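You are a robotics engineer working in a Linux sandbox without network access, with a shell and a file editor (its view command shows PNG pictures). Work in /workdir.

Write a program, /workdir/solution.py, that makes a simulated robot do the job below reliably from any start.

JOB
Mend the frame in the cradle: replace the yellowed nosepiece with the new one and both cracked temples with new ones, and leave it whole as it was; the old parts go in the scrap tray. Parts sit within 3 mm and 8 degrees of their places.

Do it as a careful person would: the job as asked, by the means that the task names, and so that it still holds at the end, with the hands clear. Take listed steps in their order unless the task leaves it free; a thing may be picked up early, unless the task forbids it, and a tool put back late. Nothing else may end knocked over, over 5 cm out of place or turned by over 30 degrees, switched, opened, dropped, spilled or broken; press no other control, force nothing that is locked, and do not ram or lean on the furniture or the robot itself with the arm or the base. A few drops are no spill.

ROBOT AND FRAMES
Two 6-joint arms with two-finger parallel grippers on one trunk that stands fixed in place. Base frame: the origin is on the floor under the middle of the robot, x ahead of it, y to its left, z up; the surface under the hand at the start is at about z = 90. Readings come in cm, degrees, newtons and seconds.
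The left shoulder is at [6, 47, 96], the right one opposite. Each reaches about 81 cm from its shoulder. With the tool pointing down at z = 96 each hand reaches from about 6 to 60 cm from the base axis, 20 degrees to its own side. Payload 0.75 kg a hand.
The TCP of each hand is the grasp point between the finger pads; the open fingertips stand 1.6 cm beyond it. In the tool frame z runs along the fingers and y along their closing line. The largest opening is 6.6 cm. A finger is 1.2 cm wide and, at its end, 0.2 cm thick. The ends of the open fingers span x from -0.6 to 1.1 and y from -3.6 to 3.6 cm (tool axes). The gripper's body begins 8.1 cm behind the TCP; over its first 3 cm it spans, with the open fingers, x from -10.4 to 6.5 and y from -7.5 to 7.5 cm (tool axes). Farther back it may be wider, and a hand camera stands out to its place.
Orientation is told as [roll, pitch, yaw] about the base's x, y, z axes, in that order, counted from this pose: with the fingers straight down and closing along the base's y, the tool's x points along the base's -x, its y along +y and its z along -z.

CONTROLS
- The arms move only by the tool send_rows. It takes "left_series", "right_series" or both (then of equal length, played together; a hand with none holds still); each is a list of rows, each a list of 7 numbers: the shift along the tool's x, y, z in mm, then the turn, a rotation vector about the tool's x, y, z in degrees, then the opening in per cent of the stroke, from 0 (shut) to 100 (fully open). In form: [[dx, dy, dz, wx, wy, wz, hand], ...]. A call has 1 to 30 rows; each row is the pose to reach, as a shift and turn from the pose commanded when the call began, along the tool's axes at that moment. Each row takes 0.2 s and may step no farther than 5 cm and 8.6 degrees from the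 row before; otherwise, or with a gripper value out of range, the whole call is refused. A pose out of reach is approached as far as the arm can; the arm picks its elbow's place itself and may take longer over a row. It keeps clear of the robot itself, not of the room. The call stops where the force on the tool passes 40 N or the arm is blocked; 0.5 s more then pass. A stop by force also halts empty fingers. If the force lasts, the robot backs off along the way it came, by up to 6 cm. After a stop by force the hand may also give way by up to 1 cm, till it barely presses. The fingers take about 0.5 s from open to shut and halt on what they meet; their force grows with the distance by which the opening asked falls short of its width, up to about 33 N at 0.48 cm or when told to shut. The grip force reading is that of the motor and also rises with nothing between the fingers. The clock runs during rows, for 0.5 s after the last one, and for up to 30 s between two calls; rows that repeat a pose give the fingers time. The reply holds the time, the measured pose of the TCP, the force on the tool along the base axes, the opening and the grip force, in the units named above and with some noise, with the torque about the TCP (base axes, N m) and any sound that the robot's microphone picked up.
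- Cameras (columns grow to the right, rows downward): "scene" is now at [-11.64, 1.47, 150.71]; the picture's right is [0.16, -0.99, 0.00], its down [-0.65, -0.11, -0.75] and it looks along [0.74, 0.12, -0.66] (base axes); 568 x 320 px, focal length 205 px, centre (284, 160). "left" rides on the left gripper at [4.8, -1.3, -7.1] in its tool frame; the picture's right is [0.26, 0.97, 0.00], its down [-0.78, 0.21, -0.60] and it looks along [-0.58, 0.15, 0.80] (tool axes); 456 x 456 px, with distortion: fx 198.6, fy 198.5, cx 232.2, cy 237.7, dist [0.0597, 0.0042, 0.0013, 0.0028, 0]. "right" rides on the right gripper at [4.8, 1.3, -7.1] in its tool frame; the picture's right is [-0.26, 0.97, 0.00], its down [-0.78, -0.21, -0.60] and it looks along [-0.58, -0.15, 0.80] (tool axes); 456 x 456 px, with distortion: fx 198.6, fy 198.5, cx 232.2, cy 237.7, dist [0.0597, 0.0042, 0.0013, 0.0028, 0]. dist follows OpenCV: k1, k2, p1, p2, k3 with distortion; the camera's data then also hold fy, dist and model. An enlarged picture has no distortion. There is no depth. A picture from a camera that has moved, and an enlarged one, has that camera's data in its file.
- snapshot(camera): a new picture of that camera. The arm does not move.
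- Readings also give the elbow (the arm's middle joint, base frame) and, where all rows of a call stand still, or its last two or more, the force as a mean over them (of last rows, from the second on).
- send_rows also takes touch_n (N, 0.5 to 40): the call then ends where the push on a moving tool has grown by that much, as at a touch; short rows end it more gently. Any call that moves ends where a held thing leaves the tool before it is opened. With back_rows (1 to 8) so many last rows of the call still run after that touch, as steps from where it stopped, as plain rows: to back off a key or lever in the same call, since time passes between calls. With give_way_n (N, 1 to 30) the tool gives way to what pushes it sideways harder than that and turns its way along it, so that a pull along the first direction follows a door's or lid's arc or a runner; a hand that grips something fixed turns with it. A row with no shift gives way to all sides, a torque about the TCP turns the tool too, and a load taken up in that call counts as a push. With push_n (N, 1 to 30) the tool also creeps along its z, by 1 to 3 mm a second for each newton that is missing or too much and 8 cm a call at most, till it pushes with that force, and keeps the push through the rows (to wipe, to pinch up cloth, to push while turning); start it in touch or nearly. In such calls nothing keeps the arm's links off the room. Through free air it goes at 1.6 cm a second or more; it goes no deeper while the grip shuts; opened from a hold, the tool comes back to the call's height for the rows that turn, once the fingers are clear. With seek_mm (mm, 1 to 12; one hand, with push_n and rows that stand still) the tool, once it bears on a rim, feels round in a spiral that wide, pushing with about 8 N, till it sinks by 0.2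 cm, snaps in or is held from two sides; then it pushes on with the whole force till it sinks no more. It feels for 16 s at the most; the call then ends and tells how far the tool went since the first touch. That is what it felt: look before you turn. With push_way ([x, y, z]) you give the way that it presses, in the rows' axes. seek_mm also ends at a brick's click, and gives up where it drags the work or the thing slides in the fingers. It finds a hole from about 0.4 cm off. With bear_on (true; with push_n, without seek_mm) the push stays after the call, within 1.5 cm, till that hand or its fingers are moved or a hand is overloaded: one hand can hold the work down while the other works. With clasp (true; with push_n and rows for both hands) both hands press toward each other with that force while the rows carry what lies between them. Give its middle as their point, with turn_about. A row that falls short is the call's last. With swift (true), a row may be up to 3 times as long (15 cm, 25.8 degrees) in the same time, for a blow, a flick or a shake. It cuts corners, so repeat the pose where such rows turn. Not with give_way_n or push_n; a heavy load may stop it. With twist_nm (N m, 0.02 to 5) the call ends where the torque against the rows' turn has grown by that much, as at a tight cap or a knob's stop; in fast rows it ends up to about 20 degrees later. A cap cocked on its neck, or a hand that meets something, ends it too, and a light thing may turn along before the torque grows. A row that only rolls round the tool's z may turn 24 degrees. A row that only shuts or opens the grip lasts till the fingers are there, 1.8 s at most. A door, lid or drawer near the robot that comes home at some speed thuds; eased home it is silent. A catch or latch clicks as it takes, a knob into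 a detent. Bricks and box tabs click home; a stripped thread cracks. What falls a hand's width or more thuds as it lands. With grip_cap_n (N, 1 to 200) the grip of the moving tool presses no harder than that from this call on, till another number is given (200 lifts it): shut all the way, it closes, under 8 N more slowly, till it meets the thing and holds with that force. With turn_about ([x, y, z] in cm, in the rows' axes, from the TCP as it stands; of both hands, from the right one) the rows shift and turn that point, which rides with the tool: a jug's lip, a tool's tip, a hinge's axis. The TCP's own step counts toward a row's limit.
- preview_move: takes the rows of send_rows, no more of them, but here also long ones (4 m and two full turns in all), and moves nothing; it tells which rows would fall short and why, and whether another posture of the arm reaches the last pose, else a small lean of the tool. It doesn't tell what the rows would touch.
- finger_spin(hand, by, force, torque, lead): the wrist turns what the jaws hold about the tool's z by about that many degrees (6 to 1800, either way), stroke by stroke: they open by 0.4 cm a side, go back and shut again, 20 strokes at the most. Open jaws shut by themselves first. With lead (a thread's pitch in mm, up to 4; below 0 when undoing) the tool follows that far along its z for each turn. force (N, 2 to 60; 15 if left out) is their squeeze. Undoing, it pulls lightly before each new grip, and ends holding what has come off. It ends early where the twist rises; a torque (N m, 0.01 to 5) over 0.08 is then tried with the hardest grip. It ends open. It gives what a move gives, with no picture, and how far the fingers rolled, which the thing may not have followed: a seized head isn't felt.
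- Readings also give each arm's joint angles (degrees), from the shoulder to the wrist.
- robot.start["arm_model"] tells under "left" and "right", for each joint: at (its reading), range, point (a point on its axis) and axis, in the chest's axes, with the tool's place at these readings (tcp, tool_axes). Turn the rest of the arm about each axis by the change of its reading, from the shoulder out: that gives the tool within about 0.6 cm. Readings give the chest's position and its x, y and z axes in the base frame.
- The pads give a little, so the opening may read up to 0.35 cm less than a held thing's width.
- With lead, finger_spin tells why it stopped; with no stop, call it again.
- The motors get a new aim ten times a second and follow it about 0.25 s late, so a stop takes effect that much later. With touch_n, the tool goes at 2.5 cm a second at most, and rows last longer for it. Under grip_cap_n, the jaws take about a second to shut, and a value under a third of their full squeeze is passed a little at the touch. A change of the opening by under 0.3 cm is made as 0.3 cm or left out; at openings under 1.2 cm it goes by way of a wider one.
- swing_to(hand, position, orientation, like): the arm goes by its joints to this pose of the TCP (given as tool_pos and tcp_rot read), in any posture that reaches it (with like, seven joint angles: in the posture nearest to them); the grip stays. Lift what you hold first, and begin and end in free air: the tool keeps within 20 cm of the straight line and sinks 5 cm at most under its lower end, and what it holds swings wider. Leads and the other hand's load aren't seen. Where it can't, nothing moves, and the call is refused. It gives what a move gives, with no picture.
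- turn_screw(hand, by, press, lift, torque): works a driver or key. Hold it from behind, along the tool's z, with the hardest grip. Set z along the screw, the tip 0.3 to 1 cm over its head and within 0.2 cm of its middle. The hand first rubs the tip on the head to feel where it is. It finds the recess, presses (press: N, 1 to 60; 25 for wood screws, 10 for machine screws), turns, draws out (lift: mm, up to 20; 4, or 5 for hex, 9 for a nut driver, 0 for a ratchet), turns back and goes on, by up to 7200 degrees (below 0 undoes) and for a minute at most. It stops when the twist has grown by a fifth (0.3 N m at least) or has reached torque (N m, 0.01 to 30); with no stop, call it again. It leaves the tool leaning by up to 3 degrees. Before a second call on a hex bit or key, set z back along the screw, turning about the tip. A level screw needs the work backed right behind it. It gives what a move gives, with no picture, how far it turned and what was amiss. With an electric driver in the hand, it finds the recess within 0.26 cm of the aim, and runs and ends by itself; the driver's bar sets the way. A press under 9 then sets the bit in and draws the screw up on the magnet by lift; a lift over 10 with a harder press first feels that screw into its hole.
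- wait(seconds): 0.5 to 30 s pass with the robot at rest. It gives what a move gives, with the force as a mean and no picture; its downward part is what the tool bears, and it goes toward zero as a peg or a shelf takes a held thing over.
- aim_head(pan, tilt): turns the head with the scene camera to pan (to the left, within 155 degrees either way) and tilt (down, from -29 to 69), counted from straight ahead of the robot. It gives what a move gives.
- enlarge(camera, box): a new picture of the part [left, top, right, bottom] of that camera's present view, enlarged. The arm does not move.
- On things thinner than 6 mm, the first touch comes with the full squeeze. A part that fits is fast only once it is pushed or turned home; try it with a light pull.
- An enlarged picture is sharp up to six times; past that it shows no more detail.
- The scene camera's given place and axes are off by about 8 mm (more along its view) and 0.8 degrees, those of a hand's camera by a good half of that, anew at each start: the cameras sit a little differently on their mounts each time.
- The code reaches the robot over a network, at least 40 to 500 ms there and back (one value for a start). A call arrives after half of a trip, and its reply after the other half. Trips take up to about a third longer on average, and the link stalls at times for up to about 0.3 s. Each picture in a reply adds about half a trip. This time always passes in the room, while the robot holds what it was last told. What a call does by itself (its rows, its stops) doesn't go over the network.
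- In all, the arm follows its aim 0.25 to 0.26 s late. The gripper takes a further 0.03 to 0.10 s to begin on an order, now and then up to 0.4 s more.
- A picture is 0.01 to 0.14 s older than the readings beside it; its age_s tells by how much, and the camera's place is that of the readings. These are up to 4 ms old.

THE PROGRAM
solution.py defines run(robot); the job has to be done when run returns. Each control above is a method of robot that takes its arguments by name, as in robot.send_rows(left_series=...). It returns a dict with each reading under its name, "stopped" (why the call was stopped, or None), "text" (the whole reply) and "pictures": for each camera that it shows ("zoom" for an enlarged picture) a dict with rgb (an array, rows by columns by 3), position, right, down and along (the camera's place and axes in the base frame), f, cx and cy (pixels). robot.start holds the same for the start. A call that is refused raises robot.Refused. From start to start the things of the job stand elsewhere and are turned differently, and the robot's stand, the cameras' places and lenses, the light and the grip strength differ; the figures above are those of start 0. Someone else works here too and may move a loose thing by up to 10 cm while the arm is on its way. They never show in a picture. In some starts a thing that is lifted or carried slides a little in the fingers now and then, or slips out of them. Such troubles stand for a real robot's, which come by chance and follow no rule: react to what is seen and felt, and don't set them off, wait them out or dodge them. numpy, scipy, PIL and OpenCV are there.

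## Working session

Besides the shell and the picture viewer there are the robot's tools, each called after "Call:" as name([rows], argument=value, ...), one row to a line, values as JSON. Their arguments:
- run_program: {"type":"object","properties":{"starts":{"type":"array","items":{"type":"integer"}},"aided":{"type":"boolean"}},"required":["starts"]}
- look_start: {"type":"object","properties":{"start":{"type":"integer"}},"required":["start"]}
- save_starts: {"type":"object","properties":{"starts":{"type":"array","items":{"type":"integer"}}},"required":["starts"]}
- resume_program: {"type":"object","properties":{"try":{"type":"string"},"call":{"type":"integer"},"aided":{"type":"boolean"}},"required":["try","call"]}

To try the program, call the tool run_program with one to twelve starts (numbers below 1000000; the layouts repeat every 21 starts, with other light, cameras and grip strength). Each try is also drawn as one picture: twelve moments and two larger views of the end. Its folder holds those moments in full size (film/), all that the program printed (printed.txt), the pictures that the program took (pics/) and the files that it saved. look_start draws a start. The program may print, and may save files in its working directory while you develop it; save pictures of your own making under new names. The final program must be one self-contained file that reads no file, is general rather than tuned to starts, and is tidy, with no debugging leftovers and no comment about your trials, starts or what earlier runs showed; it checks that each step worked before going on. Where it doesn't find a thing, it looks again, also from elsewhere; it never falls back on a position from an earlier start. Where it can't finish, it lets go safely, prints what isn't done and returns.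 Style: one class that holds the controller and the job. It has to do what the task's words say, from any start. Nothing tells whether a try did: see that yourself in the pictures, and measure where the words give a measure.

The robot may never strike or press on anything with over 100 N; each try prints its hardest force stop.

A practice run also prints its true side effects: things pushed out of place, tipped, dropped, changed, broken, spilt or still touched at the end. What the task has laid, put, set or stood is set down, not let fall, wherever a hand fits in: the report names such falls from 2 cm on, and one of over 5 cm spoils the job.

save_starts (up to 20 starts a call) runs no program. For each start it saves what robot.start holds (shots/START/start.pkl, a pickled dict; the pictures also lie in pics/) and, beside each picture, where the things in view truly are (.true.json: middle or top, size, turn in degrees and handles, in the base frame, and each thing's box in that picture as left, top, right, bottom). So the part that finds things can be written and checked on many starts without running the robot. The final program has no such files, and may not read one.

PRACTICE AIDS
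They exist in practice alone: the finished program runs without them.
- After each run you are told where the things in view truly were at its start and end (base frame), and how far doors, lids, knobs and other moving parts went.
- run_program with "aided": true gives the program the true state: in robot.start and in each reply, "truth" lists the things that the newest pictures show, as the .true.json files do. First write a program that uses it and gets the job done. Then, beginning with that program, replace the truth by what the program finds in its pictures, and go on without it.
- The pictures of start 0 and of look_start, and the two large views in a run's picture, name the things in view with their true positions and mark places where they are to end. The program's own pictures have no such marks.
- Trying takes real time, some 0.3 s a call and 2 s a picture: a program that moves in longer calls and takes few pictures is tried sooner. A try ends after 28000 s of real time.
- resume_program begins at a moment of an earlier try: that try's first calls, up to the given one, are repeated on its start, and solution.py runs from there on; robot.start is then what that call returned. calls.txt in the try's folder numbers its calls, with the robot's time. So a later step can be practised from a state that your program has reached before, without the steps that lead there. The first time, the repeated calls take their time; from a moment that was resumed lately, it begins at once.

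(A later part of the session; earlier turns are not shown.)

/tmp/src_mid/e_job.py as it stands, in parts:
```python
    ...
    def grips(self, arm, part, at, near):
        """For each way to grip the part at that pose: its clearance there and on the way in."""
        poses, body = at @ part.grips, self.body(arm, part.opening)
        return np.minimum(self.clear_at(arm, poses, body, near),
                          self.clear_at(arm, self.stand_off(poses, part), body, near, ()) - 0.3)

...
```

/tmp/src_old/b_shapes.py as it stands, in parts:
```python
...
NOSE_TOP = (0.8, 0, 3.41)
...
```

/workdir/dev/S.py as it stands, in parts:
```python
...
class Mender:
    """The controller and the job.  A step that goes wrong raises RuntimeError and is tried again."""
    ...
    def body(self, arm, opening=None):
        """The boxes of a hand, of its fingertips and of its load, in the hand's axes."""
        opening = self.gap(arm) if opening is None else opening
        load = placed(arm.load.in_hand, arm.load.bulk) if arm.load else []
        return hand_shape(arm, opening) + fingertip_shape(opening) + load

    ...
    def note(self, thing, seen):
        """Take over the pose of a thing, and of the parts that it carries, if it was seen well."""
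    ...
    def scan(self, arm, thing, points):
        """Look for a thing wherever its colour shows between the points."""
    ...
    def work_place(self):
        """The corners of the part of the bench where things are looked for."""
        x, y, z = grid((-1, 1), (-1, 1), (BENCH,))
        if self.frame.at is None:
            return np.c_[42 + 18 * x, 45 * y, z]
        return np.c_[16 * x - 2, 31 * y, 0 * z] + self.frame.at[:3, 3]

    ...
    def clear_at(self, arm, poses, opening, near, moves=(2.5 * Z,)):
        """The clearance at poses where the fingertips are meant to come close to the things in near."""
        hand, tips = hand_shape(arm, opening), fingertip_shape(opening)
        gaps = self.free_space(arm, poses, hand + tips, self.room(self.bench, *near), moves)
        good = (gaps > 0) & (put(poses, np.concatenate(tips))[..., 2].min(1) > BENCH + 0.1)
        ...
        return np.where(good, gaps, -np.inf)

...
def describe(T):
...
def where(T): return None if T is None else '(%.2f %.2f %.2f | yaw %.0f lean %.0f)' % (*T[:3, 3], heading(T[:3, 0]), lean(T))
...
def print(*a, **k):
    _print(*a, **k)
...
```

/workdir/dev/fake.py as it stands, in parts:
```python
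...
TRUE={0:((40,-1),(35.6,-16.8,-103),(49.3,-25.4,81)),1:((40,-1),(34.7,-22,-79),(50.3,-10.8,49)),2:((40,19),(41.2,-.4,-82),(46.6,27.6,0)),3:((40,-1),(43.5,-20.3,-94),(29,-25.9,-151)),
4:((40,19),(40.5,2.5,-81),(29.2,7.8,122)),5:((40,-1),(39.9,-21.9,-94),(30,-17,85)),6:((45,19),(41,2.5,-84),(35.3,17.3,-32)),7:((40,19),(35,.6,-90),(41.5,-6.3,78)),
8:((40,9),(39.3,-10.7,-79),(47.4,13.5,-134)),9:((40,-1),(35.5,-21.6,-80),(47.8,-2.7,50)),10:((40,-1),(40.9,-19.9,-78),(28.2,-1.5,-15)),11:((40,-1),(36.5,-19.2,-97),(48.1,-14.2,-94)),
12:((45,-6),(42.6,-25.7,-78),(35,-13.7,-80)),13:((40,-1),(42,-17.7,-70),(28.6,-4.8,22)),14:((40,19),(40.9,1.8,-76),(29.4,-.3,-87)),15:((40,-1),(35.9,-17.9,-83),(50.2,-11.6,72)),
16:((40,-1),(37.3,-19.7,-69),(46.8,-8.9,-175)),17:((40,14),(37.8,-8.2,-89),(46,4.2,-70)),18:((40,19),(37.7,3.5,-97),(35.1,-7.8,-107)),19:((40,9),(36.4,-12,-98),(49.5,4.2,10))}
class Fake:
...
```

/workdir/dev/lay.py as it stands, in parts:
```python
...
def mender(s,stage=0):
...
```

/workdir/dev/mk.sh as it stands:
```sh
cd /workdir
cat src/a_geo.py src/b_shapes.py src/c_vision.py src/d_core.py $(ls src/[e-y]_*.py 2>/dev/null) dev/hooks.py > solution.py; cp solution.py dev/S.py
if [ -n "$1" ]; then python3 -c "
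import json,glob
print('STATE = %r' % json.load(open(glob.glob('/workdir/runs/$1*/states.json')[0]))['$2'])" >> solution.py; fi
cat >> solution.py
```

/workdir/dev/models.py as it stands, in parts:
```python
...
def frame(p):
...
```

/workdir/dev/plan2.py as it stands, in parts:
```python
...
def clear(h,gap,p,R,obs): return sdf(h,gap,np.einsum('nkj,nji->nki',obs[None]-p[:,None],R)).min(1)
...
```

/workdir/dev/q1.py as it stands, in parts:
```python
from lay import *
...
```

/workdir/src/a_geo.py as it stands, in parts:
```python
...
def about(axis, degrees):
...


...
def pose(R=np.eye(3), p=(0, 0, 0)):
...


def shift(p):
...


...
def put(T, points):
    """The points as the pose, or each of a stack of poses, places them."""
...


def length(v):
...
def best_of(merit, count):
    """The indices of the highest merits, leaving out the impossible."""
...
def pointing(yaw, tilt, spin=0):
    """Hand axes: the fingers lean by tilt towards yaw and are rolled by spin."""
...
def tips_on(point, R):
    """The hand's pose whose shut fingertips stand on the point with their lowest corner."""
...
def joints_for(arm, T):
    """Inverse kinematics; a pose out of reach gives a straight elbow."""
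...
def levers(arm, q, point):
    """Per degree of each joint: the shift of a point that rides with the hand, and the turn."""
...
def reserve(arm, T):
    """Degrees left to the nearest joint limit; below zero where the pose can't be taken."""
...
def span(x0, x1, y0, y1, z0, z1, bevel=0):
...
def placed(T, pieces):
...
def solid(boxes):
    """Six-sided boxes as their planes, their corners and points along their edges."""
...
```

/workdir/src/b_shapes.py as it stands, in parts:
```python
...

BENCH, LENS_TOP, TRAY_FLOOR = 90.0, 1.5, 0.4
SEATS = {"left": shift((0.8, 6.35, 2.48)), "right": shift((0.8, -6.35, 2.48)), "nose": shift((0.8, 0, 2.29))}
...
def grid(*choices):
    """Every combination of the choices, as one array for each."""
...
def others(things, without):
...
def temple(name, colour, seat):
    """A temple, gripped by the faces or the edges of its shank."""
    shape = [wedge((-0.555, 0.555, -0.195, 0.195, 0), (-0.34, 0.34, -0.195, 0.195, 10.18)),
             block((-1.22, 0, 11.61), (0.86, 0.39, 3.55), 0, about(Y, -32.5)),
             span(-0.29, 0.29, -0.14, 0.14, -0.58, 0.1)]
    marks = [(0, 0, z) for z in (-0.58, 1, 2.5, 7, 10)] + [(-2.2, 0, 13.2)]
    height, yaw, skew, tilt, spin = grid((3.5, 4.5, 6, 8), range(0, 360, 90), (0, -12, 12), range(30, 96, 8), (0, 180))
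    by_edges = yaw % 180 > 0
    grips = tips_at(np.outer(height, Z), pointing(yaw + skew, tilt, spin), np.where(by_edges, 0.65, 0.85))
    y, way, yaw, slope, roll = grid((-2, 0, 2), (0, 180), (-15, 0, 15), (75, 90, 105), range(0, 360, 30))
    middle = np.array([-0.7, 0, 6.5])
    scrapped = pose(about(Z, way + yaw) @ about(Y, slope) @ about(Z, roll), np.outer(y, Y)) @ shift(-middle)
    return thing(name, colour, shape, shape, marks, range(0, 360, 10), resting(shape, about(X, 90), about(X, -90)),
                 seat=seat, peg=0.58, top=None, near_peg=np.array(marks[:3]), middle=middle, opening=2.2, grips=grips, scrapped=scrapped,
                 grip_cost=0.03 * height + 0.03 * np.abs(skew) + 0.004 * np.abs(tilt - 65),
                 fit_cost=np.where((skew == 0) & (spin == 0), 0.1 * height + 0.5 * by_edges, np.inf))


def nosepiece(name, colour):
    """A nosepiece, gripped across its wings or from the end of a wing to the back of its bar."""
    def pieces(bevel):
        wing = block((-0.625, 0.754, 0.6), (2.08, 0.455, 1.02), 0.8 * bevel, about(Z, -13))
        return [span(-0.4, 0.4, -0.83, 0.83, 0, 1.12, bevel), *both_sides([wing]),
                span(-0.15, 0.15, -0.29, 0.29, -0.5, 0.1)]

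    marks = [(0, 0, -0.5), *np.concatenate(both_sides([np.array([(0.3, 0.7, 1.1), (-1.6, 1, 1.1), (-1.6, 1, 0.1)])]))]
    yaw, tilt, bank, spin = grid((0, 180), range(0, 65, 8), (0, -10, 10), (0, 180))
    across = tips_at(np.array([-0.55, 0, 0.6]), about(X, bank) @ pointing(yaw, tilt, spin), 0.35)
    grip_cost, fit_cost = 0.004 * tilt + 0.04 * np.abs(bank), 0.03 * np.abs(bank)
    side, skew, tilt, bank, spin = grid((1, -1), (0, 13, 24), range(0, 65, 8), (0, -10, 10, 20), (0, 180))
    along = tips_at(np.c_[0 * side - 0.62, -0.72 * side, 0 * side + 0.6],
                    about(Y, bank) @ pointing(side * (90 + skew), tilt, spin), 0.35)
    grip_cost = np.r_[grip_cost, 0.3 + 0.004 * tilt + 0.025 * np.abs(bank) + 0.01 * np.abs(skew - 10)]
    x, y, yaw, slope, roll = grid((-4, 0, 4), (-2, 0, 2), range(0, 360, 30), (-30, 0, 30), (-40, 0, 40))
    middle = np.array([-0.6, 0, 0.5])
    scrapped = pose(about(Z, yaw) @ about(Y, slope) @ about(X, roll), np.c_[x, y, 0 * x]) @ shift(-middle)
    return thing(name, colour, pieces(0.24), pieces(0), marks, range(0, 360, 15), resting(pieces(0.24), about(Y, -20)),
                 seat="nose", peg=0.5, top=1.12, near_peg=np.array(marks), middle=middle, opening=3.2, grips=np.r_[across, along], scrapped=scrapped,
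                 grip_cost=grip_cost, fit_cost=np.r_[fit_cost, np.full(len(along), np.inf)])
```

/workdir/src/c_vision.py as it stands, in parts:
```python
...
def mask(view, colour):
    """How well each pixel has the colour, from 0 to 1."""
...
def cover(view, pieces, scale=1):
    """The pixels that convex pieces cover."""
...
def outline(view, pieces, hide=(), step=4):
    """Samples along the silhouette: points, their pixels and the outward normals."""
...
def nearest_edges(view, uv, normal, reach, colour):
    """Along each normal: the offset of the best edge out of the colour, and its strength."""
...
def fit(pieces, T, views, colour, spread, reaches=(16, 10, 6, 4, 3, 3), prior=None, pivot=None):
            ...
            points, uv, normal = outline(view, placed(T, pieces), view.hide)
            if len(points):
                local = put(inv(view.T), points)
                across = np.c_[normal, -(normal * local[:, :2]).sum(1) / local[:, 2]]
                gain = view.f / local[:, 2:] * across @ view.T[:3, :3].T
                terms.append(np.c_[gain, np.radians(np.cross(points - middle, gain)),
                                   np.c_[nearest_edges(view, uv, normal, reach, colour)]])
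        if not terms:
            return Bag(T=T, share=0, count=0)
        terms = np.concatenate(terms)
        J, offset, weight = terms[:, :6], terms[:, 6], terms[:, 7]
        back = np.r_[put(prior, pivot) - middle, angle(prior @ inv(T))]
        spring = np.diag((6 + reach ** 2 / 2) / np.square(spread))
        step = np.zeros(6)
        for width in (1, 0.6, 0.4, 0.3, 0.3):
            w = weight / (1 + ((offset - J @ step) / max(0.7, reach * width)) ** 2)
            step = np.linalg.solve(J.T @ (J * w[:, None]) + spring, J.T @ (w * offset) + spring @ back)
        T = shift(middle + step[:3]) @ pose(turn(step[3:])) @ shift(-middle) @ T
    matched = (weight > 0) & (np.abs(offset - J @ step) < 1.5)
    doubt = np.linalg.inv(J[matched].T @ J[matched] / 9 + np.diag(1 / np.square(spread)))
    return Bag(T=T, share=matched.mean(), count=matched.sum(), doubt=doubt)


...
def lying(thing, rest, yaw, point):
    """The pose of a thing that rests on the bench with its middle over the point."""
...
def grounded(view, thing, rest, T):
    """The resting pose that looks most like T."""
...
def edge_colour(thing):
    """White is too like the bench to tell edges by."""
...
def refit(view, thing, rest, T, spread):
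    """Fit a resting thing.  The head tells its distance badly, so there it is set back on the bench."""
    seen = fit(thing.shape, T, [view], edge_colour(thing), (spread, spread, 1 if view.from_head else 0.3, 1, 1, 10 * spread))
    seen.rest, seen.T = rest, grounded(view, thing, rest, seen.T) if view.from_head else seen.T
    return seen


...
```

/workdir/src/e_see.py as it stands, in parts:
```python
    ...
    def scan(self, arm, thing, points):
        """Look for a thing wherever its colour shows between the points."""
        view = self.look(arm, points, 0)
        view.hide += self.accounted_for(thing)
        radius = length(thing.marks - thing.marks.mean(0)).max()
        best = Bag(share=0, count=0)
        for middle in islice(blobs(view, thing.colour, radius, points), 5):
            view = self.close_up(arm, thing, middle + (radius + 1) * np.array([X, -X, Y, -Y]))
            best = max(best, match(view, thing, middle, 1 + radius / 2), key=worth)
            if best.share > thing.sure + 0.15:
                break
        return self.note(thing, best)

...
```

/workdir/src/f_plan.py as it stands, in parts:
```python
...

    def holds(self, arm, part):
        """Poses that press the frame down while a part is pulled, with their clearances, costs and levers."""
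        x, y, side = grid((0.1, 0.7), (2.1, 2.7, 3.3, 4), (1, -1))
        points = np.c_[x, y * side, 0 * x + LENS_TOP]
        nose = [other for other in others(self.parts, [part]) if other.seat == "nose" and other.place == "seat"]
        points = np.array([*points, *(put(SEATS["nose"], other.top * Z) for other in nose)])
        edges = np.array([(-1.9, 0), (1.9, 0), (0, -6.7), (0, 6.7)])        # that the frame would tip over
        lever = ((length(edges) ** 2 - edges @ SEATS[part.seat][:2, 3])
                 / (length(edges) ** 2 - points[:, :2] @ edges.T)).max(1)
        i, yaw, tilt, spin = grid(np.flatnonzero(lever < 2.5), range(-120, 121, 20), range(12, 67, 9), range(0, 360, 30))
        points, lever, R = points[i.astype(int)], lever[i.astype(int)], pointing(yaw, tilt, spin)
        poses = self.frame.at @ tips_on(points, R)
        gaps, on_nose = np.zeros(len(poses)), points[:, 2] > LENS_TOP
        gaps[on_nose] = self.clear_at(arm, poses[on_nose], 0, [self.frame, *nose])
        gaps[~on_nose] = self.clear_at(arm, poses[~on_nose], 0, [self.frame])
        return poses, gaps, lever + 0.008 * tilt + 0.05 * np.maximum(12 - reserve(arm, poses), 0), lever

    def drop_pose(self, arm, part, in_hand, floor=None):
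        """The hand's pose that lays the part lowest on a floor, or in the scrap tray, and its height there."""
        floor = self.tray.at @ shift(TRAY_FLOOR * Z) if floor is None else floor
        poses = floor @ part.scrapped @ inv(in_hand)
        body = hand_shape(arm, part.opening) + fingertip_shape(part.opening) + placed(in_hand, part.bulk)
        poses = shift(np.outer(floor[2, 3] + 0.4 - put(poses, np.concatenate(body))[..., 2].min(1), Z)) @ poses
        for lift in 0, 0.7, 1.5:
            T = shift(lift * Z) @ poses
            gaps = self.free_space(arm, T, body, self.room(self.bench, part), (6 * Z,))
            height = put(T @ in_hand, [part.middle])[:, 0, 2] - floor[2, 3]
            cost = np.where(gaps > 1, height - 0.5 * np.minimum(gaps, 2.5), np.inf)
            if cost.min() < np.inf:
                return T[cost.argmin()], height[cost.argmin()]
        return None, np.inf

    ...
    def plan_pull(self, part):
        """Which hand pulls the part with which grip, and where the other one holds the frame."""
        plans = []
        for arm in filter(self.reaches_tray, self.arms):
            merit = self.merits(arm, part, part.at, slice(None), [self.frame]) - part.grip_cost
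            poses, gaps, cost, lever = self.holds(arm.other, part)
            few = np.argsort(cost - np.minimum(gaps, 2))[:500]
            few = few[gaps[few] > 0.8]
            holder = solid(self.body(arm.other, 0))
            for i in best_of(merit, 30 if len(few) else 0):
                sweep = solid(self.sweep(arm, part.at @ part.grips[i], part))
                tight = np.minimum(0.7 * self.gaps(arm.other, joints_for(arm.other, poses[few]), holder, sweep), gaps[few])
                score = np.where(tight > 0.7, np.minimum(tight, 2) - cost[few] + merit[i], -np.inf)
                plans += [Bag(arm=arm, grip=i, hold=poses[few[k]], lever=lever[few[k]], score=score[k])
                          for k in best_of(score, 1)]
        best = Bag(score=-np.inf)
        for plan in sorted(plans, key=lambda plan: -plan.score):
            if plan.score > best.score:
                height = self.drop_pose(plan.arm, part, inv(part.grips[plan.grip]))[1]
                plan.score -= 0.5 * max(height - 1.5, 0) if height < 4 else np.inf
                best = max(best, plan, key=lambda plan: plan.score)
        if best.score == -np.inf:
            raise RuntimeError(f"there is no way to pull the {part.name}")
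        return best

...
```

View /tmp/m.png

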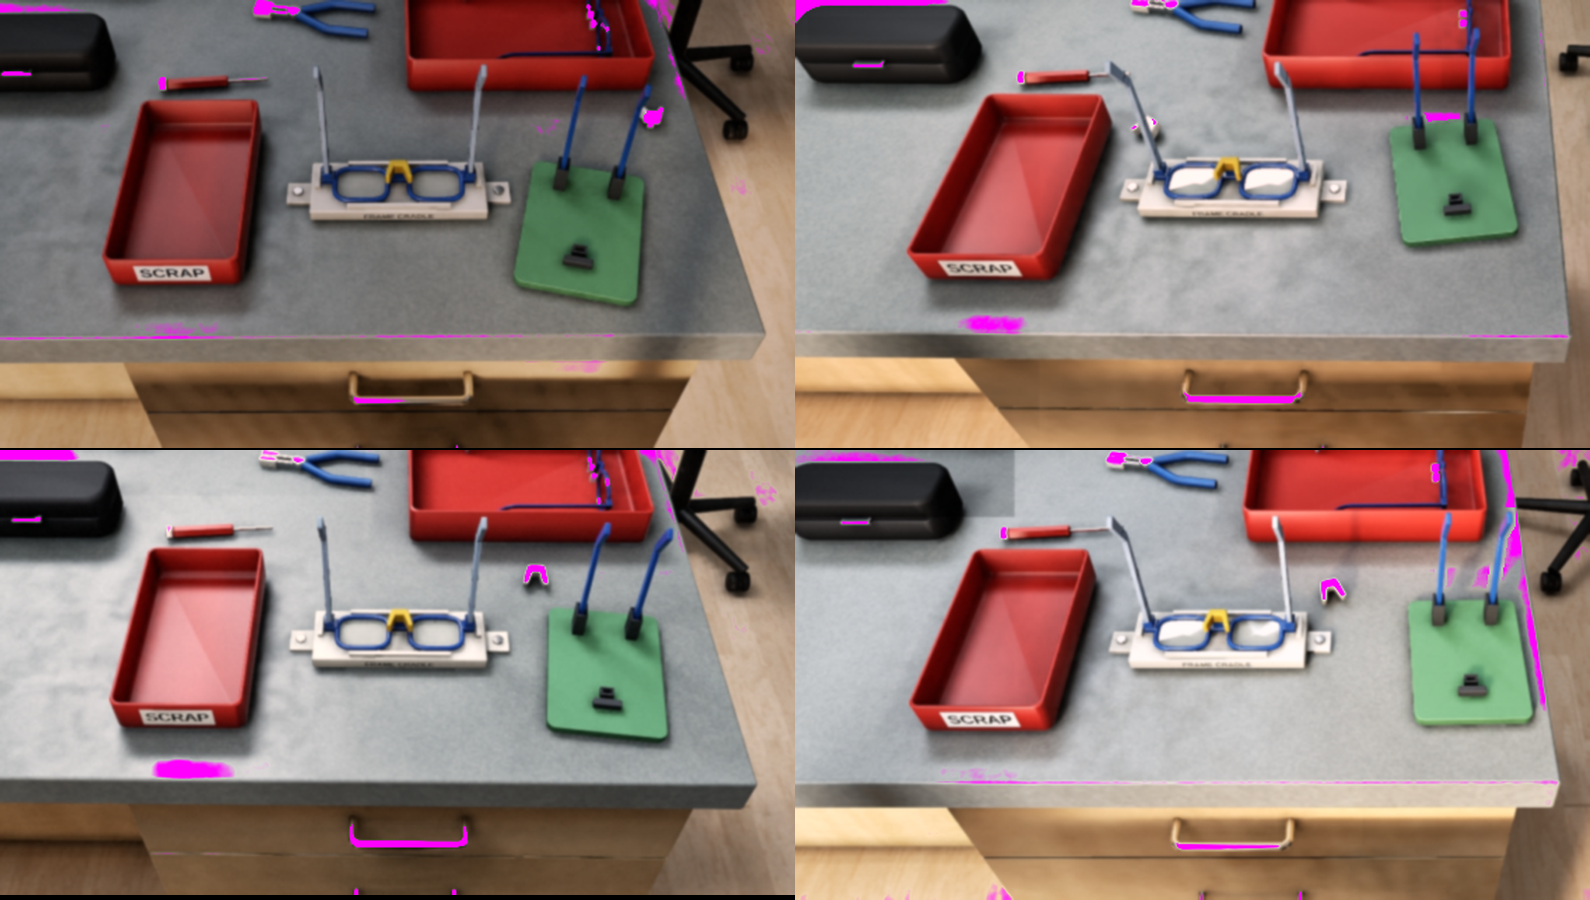

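```bash
cd /workdir/dev; cat > q5.py <<'E'
from fake import *
S.log=lambda *a:None
_m=S.match; ALL=[]
def mm(view,thing,*a):
    r=_m(view,thing,*a); ALL.append((r,view)); return r
S.match=mm
for s in range(42,62):
    R=Fake(s); m=Mender(R); f,b,n=TRUE[s%21]; out='%d'%s
    for t in (m.frame,m.board,m.tray): m.scan(None,t,m.work_place())
    off=m.frame.at[:2,3]-f; t=m.new[0]; t.sure=2; ALL.clear(); m.scan(None,t,m.work_place())
    for r,v in ALL:
        e=length(put(r.T,t.marks.mean(0))[:2]-off-n[:2])
        c=cover(v,placed(r.T,t.shape)); h=1-cover(v,v.hide); ring=(cv2.dilate(c,np.ones((15,15),'u1'))-cv2.dilate(c,np.ones((3,3),'u1')))*h; k=mask(v,'white')
        pts,uv,nm=outline(v,placed(r.T,t.shape),v.hide); o,w=nearest_edges(v,uv,nm,3,None) if len(uv) else (np.zeros(1),np.zeros(1))
        out+='  %s%.2f/%d f%.2f r%.2f w%.2f'%('*' if e<1.3 else '',r.share,r.count,k[c*h>0].mean(),k[ring>0].mean(),(w*(abs(o)<1.5)).mean())
    print(out)
E
python3 q5.py 2>/dev/null
```

```text
42  *0.94/33 f0.91 r0.00 w0.83  0.45/27 f0.26 r0.09 w0.24  0.37/23 f0.22 r0.06 w0.12  0.38/21 f0.18 r0.07 w0.16  0.57/33 f0.20 r0.11 w0.27
43  *0.90/46 f0.81 r0.00 w0.77  0.48/30 f0.11 r0.04 w0.22  0.54/34 f0.30 r0.09 w0.27  0.38/26 f0.10 r0.04 w0.12  0.37/23 f0.12 r0.06 w0.12
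44  0.49/22 f0.31 r0.10 w0.24  0.52/24 f0.35 r0.12 w0.21  0.66/19 f0.56 r0.08 w0.30  0.66/19 f0.59 r0.09 w0.29  0.52/25 f0.40 r0.13 w0.25
45  *0.98/52 f0.66 r0.00 w0.80  0.44/21 f0.46 r0.14 w0.19  *0.98/52 f0.66 r0.00 w0.81  0.66/25 f0.09 r0.06 w0.23  *1.00/52 f0.67 r0.00 w0.81
46  0.47/29 f0.68 r0.29 w0.23  0.44/27 f0.68 r0.32 w0.23  0.57/23 f0.79 r0.30 w0.30  *0.96/55 f0.44 r0.00 w0.77  0.62/30 f0.85 r0.31 w0.26
47  0.54/21 f0.82 r0.21 w0.24  *0.93/54 f0.70 r0.00 w0.76  0.44/27 f0.60 r0.32 w0.25  0.54/22 f0.84 r0.24 w0.19  0.39/25 f0.60 r0.31 w0.22
48  *0.88/42 f0.66 r0.00 w0.69  0.49/24 f0.11 r0.02 w0.24  *0.86/43 f0.67 r0.00 w0.69  *0.88/42 f0.66 r0.00 w0.69  0.56/30 f0.11 r0.02 w0.17
49  *0.95/39 f0.77 r0.00 w0.78  0.44/27 f0.09 r0.03 w0.15  0.31/19 f0.18 r0.03 w0.25  0.52/27 f0.15 r0.03 w0.24  0.27/17 f0.02 r0.00 w0.14
50  0.59/19 f0.75 r0.04 w0.20  *0.98/53 f0.55 r0.00 w0.79  0.58/28 f0.58 r0.22 w0.28  0.37/22 f0.11 r0.06 w0.17  0.36/24 f0.12 r0.06 w0.13
51  *0.95/41 f0.67 r0.00 w0.79  0.44/25 f0.10 r0.04 w0.18  *0.95/41 f0.67 r0.00 w0.80  0.51/28 f0.07 r0.01 w0.16  0.31/19 f0.12 r0.02 w0.11
52  *0.98/53 f0.73 r0.00 w0.82  0.74/17 f0.71 r0.18 w0.32  0.57/23 f0.39 r0.13 w0.20  0.57/29 f0.45 r0.19 w0.30  0.38/19 f0.11 r0.03 w0.13
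53  0.35/15 f0.82 r0.31 w0.13  0.37/17 f0.82 r0.36 w0.13  0.37/17 f0.77 r0.30 w0.16  *0.93/39 f0.59 r0.00 w0.74  0.42/19 f0.76 r0.32 w0.27
54  0.54/32 f0.45 r0.20 w0.28  0.53/32 f0.45 r0.18 w0.28  0.33/19 f0.69 r0.38 w0.15  *0.89/57 f0.69 r0.00 w0.72  0.50/30 f0.43 r0.17 w0.26
55  0.52/31 f0.81 r0.39 w0.27  0.41/24 f0.83 r0.47 w0.16  0.53/33 f0.81 r0.40 w0.26  *0.95/57 f0.59 r0.00 w0.76  0.51/25 f0.47 r0.12 w0.18
56  *0.96/53 f0.73 r0.00 w0.77  0.59/23 f0.49 r0.12 w0.21  0.74/20 f0.55 r0.12 w0.32  *0.96/54 f0.74 r0.00 w0.80  *0.96/54 f0.73 r0.00 w0.80
57  *1.00/42 f0.46 r0.00 w0.87
58  *0.93/38 f0.81 r0.07 w0.77  0.52/25 f0.37 r0.10 w0.13  0.29/18 f0.15 r0.06 w0.10  0.31/19 f0.18 r0.04 w0.11  0.40/25 f0.15 r0.06 w0.11
59  0.66/23 f0.84 r0.26 w0.32  *0.98/46 f0.62 r0.00 w0.79  0.51/28 f0.38 r0.10 w0.28  0.53/28 f0.41 r0.11 w0.30  0.70/26 f0.73 r0.23 w0.24
60  *0.92/47 f0.81 r0.00 w0.80  0.69/18 f0.37 r0.09 w0.21  *0.94/46 f0.82 r0.00 w0.81  0.55/27 f0.13 r0.05 w0.26  0.63/12 f0.30 r0.18 w0.17
61  0.40/19 f0.60 r0.21 w0.24  0.44/22 f0.56 r0.27 w0.25  0.42/20 f0.61 r0.21 w0.25  *0.76/22 f0.43 r0.00 w0.54  0.44/22 f0.38 r0.17 w0.25
```

```bash
cd /workdir; python3 - <<'E'
p='src/c_vision.py'; s=open(p).read()
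s=s.replace("return Bag(T=T, share=0, count=0)","return Bag(T=T, share=0, count=0, crispness=0)")
s=s.replace("return Bag(T=T, share=matched.mean(), count=matched.sum(), doubt=doubt)","return Bag(T=T, share=matched.mean(), count=matched.sum(), crispness=(weight * matched).mean(), doubt=doubt)")
s=s.replace('''    seen.rest, seen.T = rest, grounded(view, thing, rest, seen.T) if view.from_head else seen.T
''','''    seen.rest, seen.T = rest, grounded(view, thing, rest, seen.T) if view.from_head else seen.T
    seen.share = min(seen.share, 1.35 * seen.crispness)     # the bench's grain makes faint edges anywhere
''')
open(p,'w').write(s)
p='src/e_see.py'; s=open(p).read()
s=s.replace("points), 5):","points), 8):")
open(p,'w').write(s)
E
bash dev/mk.sh </dev/null; cd dev; time python3 q3.py
```

```text
42 off [ 0.69 -0.32] | fram 0.68/233*0.0 | boar 0.76/160*0.2 | tray 0.81/182*0.2 | nose 0.94/33*0.8 9 13
43 off [1.13 0.83] | fram 0.08,0.77/286*0.0 | boar 0.64/150*0.3,0.28,0.29 | tray 0.89/189*0.3 | nose 0.90/46*0.5 12 6
44 off [0.9  1.15] | fram 0.23,0.68/199*0.0 | boar 0.75/137*0.3 | tray 0.79/174*0.4 | nose NO 0.32,0.31,0.41,0.41,0.34,0.32,0.20,0.24 17 6
45 off [0.75 0.19] | fram 0.70/202*0.0 | boar 0.84/137*0.1 | tray 0.90/179*0.0 | nose 0.98/52*0.4 9 6
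46 off [-0.65  0.5 ] | fram 0.14,0.71/267*0.0 | boar 0.83/160*0.1 | tray 0.71/151*0.2 | nose 0.32,0.28,0.39,0.96/55*0.4 13 8
47 off [ 2.23 -0.01] | fram 0.75/277*0.0 | boar 0.80/161*0.6 | tray 0.92/148*0.4 | nose 0.28,0.93/54*0.4 10 8
48 off [-0.82  0.14] | fram 0.10,0.74/219*0.0 | boar 0.68/135*0.3 | tray 0.77/163*0.2 | nose 0.88/42*0.2 10 7
49 off [-0.06 -0.8 ] | fram 0.09,0.64/209*0.0 | boar 0.72/144*0.1 | tray 0.69/138*0.3 | nose 0.95/39*0.3 10 10
50 off [-0.21  0.16] | fram 0.17,0.73/266*0.0 | boar 0.85/158*0.3 | tray 0.81/176*0.2 | nose 0.34,0.98/53*0.4 11 8
51 off [ 0.73 -0.13] | fram 0.12,0.73/237*0.0 | boar 0.55/135*0.3,0.22,0.25 | tray 0.90/179*0.3 | nose 0.95/41*0.9 12 8
52 off [-0.61 -0.23] | fram 0.17,0.81/246*0.0 | boar 0.79/152*0.5 | tray 0.88/167*0.4 | nose 0.98/53*0.2 10 6
53 off [ 1.38 -0.76] | fram 0.10,0.73/207*0.0 | boar 0.85/144*0.3 | tray 0.97/139*0.3 | nose 0.21,0.34,0.20,0.93/39*0.3 13 8
54 off [-1.95  0.03] | fram 0.12,0.75/266*0.0 | boar 0.67/153*0.4 | tray 0.84/169*0.5 | nose 0.39,0.35,0.21,0.89/57*0.1 13 10
55 off [1.19 0.36] | fram 0.16,0.72/271*0.0 | boar 0.76/168*0.3 | tray 0.87/182*0.2 | nose 0.36,0.23,0.37,0.95/57*0.1 13 8
56 off [0.26 0.07] | fram 0.18,0.77/262*0.0 | boar 0.77/150*0.3 | tray 0.81/163*0.2 | nose 0.96/53*0.2 10 7
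57 off [1.02 0.23] | fram 0.11,0.78/263*0.0 | boar 0.86/160*0.1 | tray 0.93/136*0.1 | nose 1.00/42*0.4 10 7
58 off [0.48 0.79] | fram 0.08,0.64/244*0.0 | boar NO 0.50/137*0.6,0.04,0.19 | tray 0.80/178*0.6 | nose 0.93/38*0.1 12 10
59 off [ 0.95 -0.03] | fram 0.70/231*0.0 | boar 0.83/152*0.0 | tray 0.71/137*0.1 | nose 0.52,0.98/46*0.2 10 8
60 off [1.3  1.26] | fram 0.09,0.75/237*0.0 | boar 0.76/154*0.2 | tray 0.68/164*0.3 | nose 0.92/47*0.9 10 8
61 off [1.46 0.52] | fram 0.10,0.69/198*0.0 | boar 0.84/151*0.4 | tray 0.87/139*0.4 | nose 0.34,0.32,0.34,0.76/22*0.2 13 7
real	0m41.047s
user	0m44.930s
sys	0m1.833s
```

```bash
cd /workdir; python3 - <<'E'
p='src/c_vision.py'; s=open(p).read()
s=s.replace('''    seen.share = min(seen.share, 1.35 * seen.crispness)     # the bench's grain makes faint edges anywhere
''','''    if not edge_colour(thing):      # the bench's grain makes faint edges anywhere
        seen.share = min(seen.share, 1.2 * seen.crispness)
''')
open(p,'w').write(s)
E
bash dev/mk.sh </dev/null; cd dev; cat >> fake.py <<'E'
def layout(L,gone=(),off=(0,0)):
    m=mender(0); (x,y),b,n=TRUE[L]; ok=lambda T: Bag(share=1,count=99,T=T); O=shift((*off,0))
    m.note(m.frame,ok(O@shift((x,y,90)))); m.note(m.tray,ok(O@shift((x-.5,y+18.5,90)))); m.note(m.board,ok(O@pose(about(Z,b[2]+90),(*b[:2],90))))
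    p=m.new[0]; p.at=O@lying(p,p.rest,n[2]+90,np.array([*n[:2],90])); x+=off[0]; y+=off[1]
    m.clutter.bulk=[span(x+24,100,-90,90,0,30),span(x+13.2,x+33,y-27,y-1,0,5),span(x+13.8,x+16,y+13,y+24,0,5),span(x+12,x+27,y+28,y+46,0,5)]
    for k in gone: m.old[k].at=None; m.old[k].place='tray'
    return m
E
cat > r1.py <<'E'
from fake import *
rng=np.random.default_rng(0)
def best_hold(m,arm,part,side,nose,sweep=None):
    lo,hi=np.array([-0.6,1.9,-120,5,-180]),np.array([1.1,4.9,120,75,180])
    if nose: lo[:2],hi[:2]=(0.8,0),(0.8,0)
    P=rng.uniform(lo,hi,(6000,5)); holder=solid(m.body(arm,0))
    for k in range(4):
        pts=np.c_[P[:,0],side*P[:,1],0*P[:,0]+(3.41 if nose else 1.5)]; poses=m.frame.at@tips_on(pts,pointing(P[:,2],P[:,3],P[:,4]))
        g=m.clear_at(arm,poses,0,[m.frame]+([m.old[2]] if nose else []))
        b=np.argsort(-g)[:30]; best=(g[b[0]],poses[b[0]],pts[b[0]],reserve(arm,poses[b[0]]))
        P=np.clip(np.r_[P[b],np.repeat(P[b],20,0)+rng.normal(size=(600,5))*(.3,.5,8,4,12)/(k+1)],lo,hi)
    return '%.1f %s r%.0f'%(best[0],describe(shift(-m.frame.at[:3,3])@best[1]),best[3])
for L in map(int,sys.argv[1:]):
    for gone in ((),(0,),(1,),(0,1)):
        m=layout(L,gone); print(L,gone,'L',best_hold(m,m.right,None,1,0),'  N',best_hold(m,m.right,None,1,1),'  R',best_hold(m,m.right,None,-1,0),flush=True)
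E
time python3 r1.py 2 6 7 18
```

```text
2 () L 0.3 (-0.9 3.7 1.6 | 58 58 -78) r4   N 2.1 (0.9 0.2 3.8 | 31 65 -10) r5   R 1.4 (-0.5 -3.6 1.8 | 22 54 -38) r7
2 (0,) L 0.1 (-0.8 3.5 1.5 | 52 60 -84) r4   N 2.0 (0.9 0.1 3.8 | 30 67 -2) r4   R 1.5 (-0.3 -3.5 1.9 | 22 59 -2) r9
2 (1,) L 0.2 (-0.6 3.9 1.9 | 50 63 -24) r4   N 3.1 (0.6 0.3 3.6 | 57 53 -56) r12   R 2.8 (0.2 -4.8 1.8 | 39 40 16) r10
2 (0, 1) L 0.3 (-0.5 4.1 1.9 | 47 66 1) r3   N 3.1 (0.6 0.3 3.6 | 56 52 -60) r11   R 2.8 (0.9 -4.9 1.7 | 48 38 37) r9
6 () L -inf (0.8 5.1 1.7 | 16 35 152) r-16   N 1.5 (0.9 0.2 3.8 | 38 67 -10) r4   R 1.4 (-0.4 -3.6 1.9 | 27 58 -7) r8
6 (0,) L -inf (0.2 4.8 1.6 | 84 42 -110) r-16   N 1.5 (0.9 0.2 3.8 | 38 68 -12) r4   R 1.4 (-0.4 -3.3 1.9 | 29 59 -3) r9
6 (1,) L -inf (0.6 2.1 1.6 | 108 19 -47) r-16   N 2.0 (0.6 0.3 3.6 | 50 60 -54) r6   R 1.9 (0.1 -4.5 1.9 | 23 57 -0) r6
6 (0, 1) L -inf (-0.8 3.6 1.6 | -101 14 47) r-16   N 1.9 (0.6 0.3 3.7 | 53 60 -52) r6   R 1.7 (-0.8 -4.5 1.6 | 44 44 -71) r9
7 () L 0.1 (-0.7 3.7 1.5 | 55 59 -87) r5   N 2.1 (0.9 0.2 3.8 | 31 65 -9) r5   R 1.5 (-0.5 -3.5 1.8 | 29 54 -33) r13
7 (0,) L -0.1 (-0.9 4.2 1.6 | 59 60 -76) r4   N 2.0 (0.9 0.2 3.8 | 31 65 -9) r5   R 1.5 (-0.5 -3.5 1.8 | 27 55 -21) r12
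7 (1,) L -1.2 (-0.7 2.8 1.5 | 41 66 -87) r4   N 2.9 (0.5 0.3 3.5 | 46 54 -78) r9   R 2.4 (-0.7 -4.5 1.7 | 37 41 -55) r12
7 (0, 1) L 0.1 (-0.3 4.9 1.9 | 54 67 -2) r3   N 2.9 (0.6 0.3 3.5 | 44 54 -81) r7   R 2.5 (-0.6 -4.5 1.6 | 36 40 -63) r9
18 () L 0.3 (-0.4 3.9 1.9 | 45 67 5) r2   N 2.0 (0.9 0.2 3.8 | 31 65 -10) r5   R 1.5 (-0.7 -3.7 1.6 | 23 52 -70) r7
18 (0,) L -1.1 (-0.0 3.9 1.5 | 47 66 -91) r3   N 2.1 (0.9 0.2 3.8 | 31 65 -10) r5   R 1.4 (-0.4 -3.7 1.8 | 28 49 -22) r10
18 (1,) L 0.2 (-0.6 3.3 1.8 | 44 64 -31) r3   N 2.8 (1.0 0.1 3.8 | 33 62 9) r6   R 2.4 (-0.7 -4.5 1.6 | 39 39 -72) r8
18 (0, 1) L -0.3 (-0.4 4.2 1.5 | 59 61 -96) r4   N 2.8 (0.7 0.3 3.7 | 57 52 -41) r8   R 2.4 (-0.2 -4.6 1.8 | 30 44 9) r9
real	0m11.636s
user	0m10.046s
sys	0m1.792s
```

```bash
cd /workdir; python3 - <<'E'
p='src/f_plan.py'; s=open(p).read()
old=s[s.index('    def holds('):s.index('    def drop_pose(')]
new='''    def rate_holds(self, arm, part, ways):
        """Poses that press the frame down while a part is pulled, with their clearances, costs and levers.

        A way is a point on a lens, or in the middle for the nosepiece, and the hand's three angles.
        On the nosepiece the fingers lie flat and reach over its bar, or they would wedge in its wings.
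        """
        x, y, yaw, tilt, spin = ways
        nose = [other for other in others(self.parts, [part]) if other.seat == "nose" and other.place == "seat"]
        on_nose = np.abs(y) < 2
        points = np.c_[np.clip(x, -0.4, 0.8), np.clip(y, -4.6, 4.6), 0 * x + LENS_TOP]
        points[on_nose] = put(SEATS["nose"], NOSE_TOP * Z)
        edges = np.array([(-1.9, 0), (1.9, 0), (0, -6.7), (0, 6.7)])        # that the frame would tip over
        lever = ((length(edges) ** 2 - edges @ SEATS[part.seat][:2, 3])
                 / (length(edges) ** 2 - points[:, :2] @ edges.T)).max(1)
        points[on_nose] += about(Z, yaw[on_nose]) @ (0.55, 0, -0.1)
        poses = self.frame.at @ tips_on(points, pointing(yaw, tilt, spin))
        gaps = np.full(len(poses), -np.inf)
        for some, near in (~on_nose, []), (on_nose & (tilt > 50) & bool(nose), nose):
            some = some & (lever < 2.5) & (tilt < 69)
            gaps[some] = self.clear_at(arm, poses[some], 0, [self.frame, *near])
        cost = lever + 0.008 * tilt + 0.3 * on_nose + 0.05 * np.maximum(12 - reserve(arm, poses), 0)
        return poses, gaps, cost, lever

    def holds(self, arm, part):
        """The best ways to hold the frame; where there are few, more are looked for round the least tight."""
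        ways = grid((0.1, 0.7), (-4, -3.3, -2.4, 0, 2.4, 3.3, 4), range(-120, 121, 20), range(12, 67, 9), range(0, 360, 30))
        random = np.random.default_rng(0)
        for spread in 1, 0.7, 0.4, 0:
            poses, gaps, cost, lever = self.rate_holds(arm, part, ways)
            if (gaps > 1.5).sum() > 150 or not spread:
                few = best_of(np.where(gaps > 0.7, np.minimum(gaps, 2) - cost, -np.inf), 500)
                return poses[few], gaps[few], cost[few], lever[few]
            ways = ways[:, best_of(gaps, 150)]
            scatter = spread * random.normal(size=(6, *ways.shape)) * np.c_[[0.3, 0.3, 7, 4, 12]]
            ways = np.hstack([ways, *(ways + scatter)])

'''
s=s.replace(old,new)
old=s[s.index("            few = np.argsort(cost - np.minimum(gaps, 2))[:500]"):s.index("        best = Bag(score=-np.inf)\n        for plan in sorted")]
new='''            holder = solid(self.body(arm.other, 0))
            for i in best_of(merit, 30 if len(poses) else 0):
                sweep = solid(self.sweep(arm, part.at @ part.grips[i], part))
                tight = np.minimum(0.7 * self.gaps(arm.other, joints_for(arm.other, poses), holder, sweep), gaps)
                score = np.where(tight > 0.7, np.minimum(tight, 2) - cost + merit[i], -np.inf)
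                plans += [Bag(arm=arm, grip=i, hold=poses[k], lever=lever[k], tight=tight[k], score=score[k])
                          for k in best_of(score, 1)]
'''
s=s.replace(old,new); open(p,'w').write(s)
p='src/b_shapes.py'; s=open(p).read()
s=s.replace("BENCH, LENS_TOP, TRAY_FLOOR = 90.0, 1.5, 0.4","BENCH, LENS_TOP, NOSE_TOP, TRAY_FLOOR = 90.0, 1.5, 1.12, 0.4").replace("top=1.12","top=NOSE_TOP").replace("0.5 * by_edges","1.1 * by_edges")
open(p,'w').write(s)
E
bash dev/mk.sh </dev/null; cd dev; cat > r2.py <<'E'
from fake import *
import time
for L in map(int,sys.argv[1:]):
  for off in ((0,0),(1.5,1)):
    for gone in ((),(0,),(0,1)):
        m=layout(L,gone,off); p=m.old[len(gone)]; t=time.time(); O=shift(-m.frame.at[:3,3])
        try: q=m.plan_pull(p); print(L,off,p.seat,q.arm.name,describe(O@p.at@p.grips[q.grip]),'hold',describe(O@q.hold),'lv %.1f tight %.1f sc %.1f  %.0fs'%(q.lever,q.tight,q.score,time.time()-t),flush=True)
        except RuntimeError as e: print(L,off,e)
E
(python3 r2.py 2 6 7 18 > a.txt &  python3 r2.py 0 8 12 17 >b.txt; wait); cat a.txt b.txt
```

```text
2 (0, 0) left left (0.8 5.8 5.7 | -90 62 0) hold (1.4 0.5 3.7 | 35 67 -9) lv 1.9 tight 1.7 sc 0.6  3s
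2 (0, 0) right left (0.8 -6.9 10.2 | -90 62 180) hold (0.2 -2.8 1.9 | 30 61 0) lv 1.4 tight 1.2 sc 1.0  3s
2 (0, 0) nose left (0.2 0.7 2.5 | -103 8 180) hold (0.5 -2.8 1.8 | 44 53 37) lv 1.7 tight 1.3 sc 0.8  2s
2 (1.5, 1) left left (0.8 5.8 5.7 | -90 62 0) hold (1.2 0.6 3.7 | 45 69 -20) lv 1.9 tight 1.1 sc -0.0  1s
2 (1.5, 1) right left (0.8 -6.9 10.2 | -90 62 180) hold (0.2 -2.8 1.9 | 41 59 -16) lv 1.3 tight 1.0 sc 0.9  2s
2 (1.5, 1) nose left (0.2 0.7 2.5 | -103 8 180) hold (0.1 -2.9 1.8 | 48 49 34) lv 1.8 tight 1.2 sc 0.7  2s
6 (0, 0) left left (0.8 5.8 5.7 | -90 62 0) hold (1.5 0.2 3.5 | 43 65 -125) lv 1.9 tight 0.9 sc -0.4  1s
6 (0, 0) right left (0.8 -7.0 10.3 | -90 70 -0) hold (0.3 -3.4 1.9 | 33 60 -14) lv 1.3 tight 1.0 sc 0.8  1s
6 (0, 0) nose left (0.2 0.6 2.6 | -103 16 180) hold (0.4 -2.7 1.7 | 47 52 -56) lv 1.8 tight 1.1 sc 0.4  1s
6 (1.5, 1) there is no way to pull the cracked left temple
6 (1.5, 1) right left (0.8 -6.9 8.2 | -90 62 0) hold (0.1 -3.5 1.9 | 36 62 4) lv 1.5 tight 0.8 sc 0.4  1s
6 (1.5, 1) nose left (0.2 0.7 2.5 | 0 0 -77) hold (0.3 -3.0 1.9 | 32 63 9) lv 1.8 tight 1.0 sc -0.1  1s
7 (0, 0) left left (0.8 5.8 5.7 | -90 62 0) hold (1.3 0.5 3.7 | 37 68 -8) lv 1.9 tight 1.6 sc 0.5  2s
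7 (0, 0) right left (0.8 -6.9 8.2 | -90 62 0) hold (0.4 -3.2 1.9 | 27 62 -2) lv 1.3 tight 1.0 sc 1.0  2s
7 (0, 0) nose left (0.1 0.0 2.6 | 180 24 0) hold (0.2 -3.7 1.7 | 34 48 -123) lv 2.1 tight 1.0 sc 0.4  2s
7 (1.5, 1) left left (0.8 5.8 5.7 | -90 62 0) hold (1.3 0.5 3.7 | 42 68 -9) lv 1.9 tight 1.3 sc 0.2  1s
7 (1.5, 1) right left (0.8 -7.0 10.3 | -90 70 -0) hold (0.2 -3.1 1.9 | 36 59 -14) lv 1.3 tight 1.0 sc 0.9  2s
7 (1.5, 1) nose left (0.2 0.7 2.5 | -103 8 180) hold (0.1 -2.4 1.9 | 38 59 7) lv 1.6 tight 1.1 sc 0.6  2s
18 (0, 0) left left (0.8 5.8 5.7 | -90 62 0) hold (1.3 0.5 3.7 | 38 67 -10) lv 1.9 tight 1.6 sc 0.6  1s
18 (0, 0) right left (0.8 -6.9 8.2 | -90 62 0) hold (0.2 -3.4 1.9 | 25 61 2) lv 1.4 tight 1.1 sc 0.9  2s
18 (0, 0) nose left (0.2 0.7 2.5 | -103 8 180) hold (0.5 -2.8 1.9 | 29 60 4) lv 1.7 tight 1.2 sc 0.6  2s
18 (1.5, 1) left left (0.8 5.8 5.7 | -90 62 0) hold (1.3 0.5 3.7 | 39 67 -15) lv 1.9 tight 1.4 sc 0.2  1s
18 (1.5, 1) right left (0.8 -6.9 8.2 | -90 62 0) hold (0.3 -3.0 1.9 | 30 61 -0) lv 1.4 tight 1.0 sc 0.8  1s
18 (1.5, 1) nose left (0.2 0.6 2.6 | -103 16 0) hold (-0.0 -3.1 1.8 | 42 49 -163) lv 1.9 tight 1.5 sc 0.7  2s
0 (0, 0) left left (0.8 5.8 6.7 | -90 62 0) hold (0.5 4.2 1.5 | 17 54 -97) lv 1.2 tight 1.1 sc 1.3  5s
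0 (0, 0) right left (0.8 -7.0 10.3 | -90 70 -0) hold (0.5 -3.1 1.9 | 14 62 -5) lv 1.3 tight 0.9 sc 0.8  5s
0 (0, 0) nose left (0.1 0.5 2.6 | -103 32 -0) hold (0.8 -3.6 1.7 | 33 43 -129) lv 2.1 tight 1.3 sc 0.4  5s
0 (1.5, 1) left left (0.8 5.8 8.2 | -90 62 0) hold (0.5 3.9 1.9 | 3 60 -2) lv 1.2 tight 1.2 sc 1.3  5s
0 (1.5, 1) right left (0.8 -6.9 8.2 | -90 62 0) hold (0.3 -3.9 1.9 | 20 57 0) lv 1.4 tight 0.7 sc 0.7  5s
0 (1.5, 1) nose left (0.1 0.5 2.6 | -103 32 180) hold (1.0 -3.8 1.8 | 23 52 12) lv 2.4 tight 1.8 sc 0.5  5s
8 (0, 0) left left (0.8 5.8 5.7 | -90 62 0) hold (1.5 -0.2 3.4 | 13 53 -100) lv 1.9 tight 2.1 sc 1.2  2s
8 (0, 0) right left (0.8 -6.9 10.2 | -90 62 180) hold (0.5 -4.0 1.9 | 11 60 3) lv 1.2 tight 0.9 sc 1.0  2s
8 (0, 0) nose left (0.2 0.6 2.6 | -103 16 0) hold (0.3 -3.1 1.8 | 40 48 180) lv 2.0 tight 1.5 sc 0.7  2s
8 (1.5, 1) left left (0.8 5.8 5.7 | -90 62 0) hold (1.5 -0.2 3.4 | 20 53 -103) lv 1.9 tight 2.3 sc 1.2  2s
8 (1.5, 1) right left (0.8 -6.9 8.2 | -90 62 0) hold (0.3 -3.1 1.9 | 25 62 -3) lv 1.3 tight 1.0 sc 1.0  2s
8 (1.5, 1) nose left (0.2 0.6 2.6 | -103 16 0) hold (0.3 -3.1 1.8 | 40 48 180) lv 2.0 tight 1.5 sc 0.7  2s
12 (0, 0) left left (0.8 5.8 8.2 | -90 62 0) hold (0.7 4.0 1.8 | 14 45 -175) lv 1.2 tight 1.0 sc 1.3  4s
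12 (0, 0) right left (0.8 -7.0 10.3 | -90 70 -0) hold (0.4 -3.4 1.8 | 20 57 30) lv 1.4 tight 0.9 sc 0.9  4s
12 (0, 0) nose left (0.2 0.5 2.6 | -90 32 180) hold (1.0 -2.3 1.7 | 60 39 30) lv 1.6 tight 1.1 sc 0.7  4s
12 (1.5, 1) left left (0.8 5.8 8.2 | -90 62 0) hold (0.7 4.3 1.8 | 8 47 -179) lv 1.2 tight 1.0 sc 1.2  4s
12 (1.5, 1) right left (0.8 -7.0 10.3 | -90 70 -0) hold (0.4 -3.4 1.8 | 20 57 30) lv 1.4 tight 0.9 sc 0.9  4s
12 (1.5, 1) nose left (0.2 0.5 2.6 | -90 40 180) hold (0.4 -3.0 1.6 | 60 39 -60) lv 2.0 tight 1.5 sc 0.7  4s
17 (0, 0) left left (0.8 5.8 5.7 | -90 62 0) hold (1.5 -0.2 3.4 | 23 55 -105) lv 1.9 tight 2.1 sc 1.2  2s
17 (0, 0) there is no way to pull the cracked right temple
17 (0, 0) nose left (0.2 0.7 2.5 | -103 8 180) hold (0.4 -2.4 1.8 | 40 57 30) lv 1.6 tight 1.1 sc 0.7  2s
17 (1.5, 1) left left (0.8 5.8 5.7 | -90 62 0) hold (1.4 0.4 3.7 | 27 65 -8) lv 1.9 tight 2.0 sc 1.1  2s
17 (1.5, 1) right left (0.8 -6.9 10.2 | -90 62 180) hold (0.3 -3.5 1.9 | 18 60 16) lv 1.4 tight 1.1 sc 1.0  2s
17 (1.5, 1) nose left (0.2 0.7 2.5 | -103 8 180) hold (0.0 -3.1 1.8 | 46 49 -150) lv 1.9 tight 1.3 sc 0.7  2s
```

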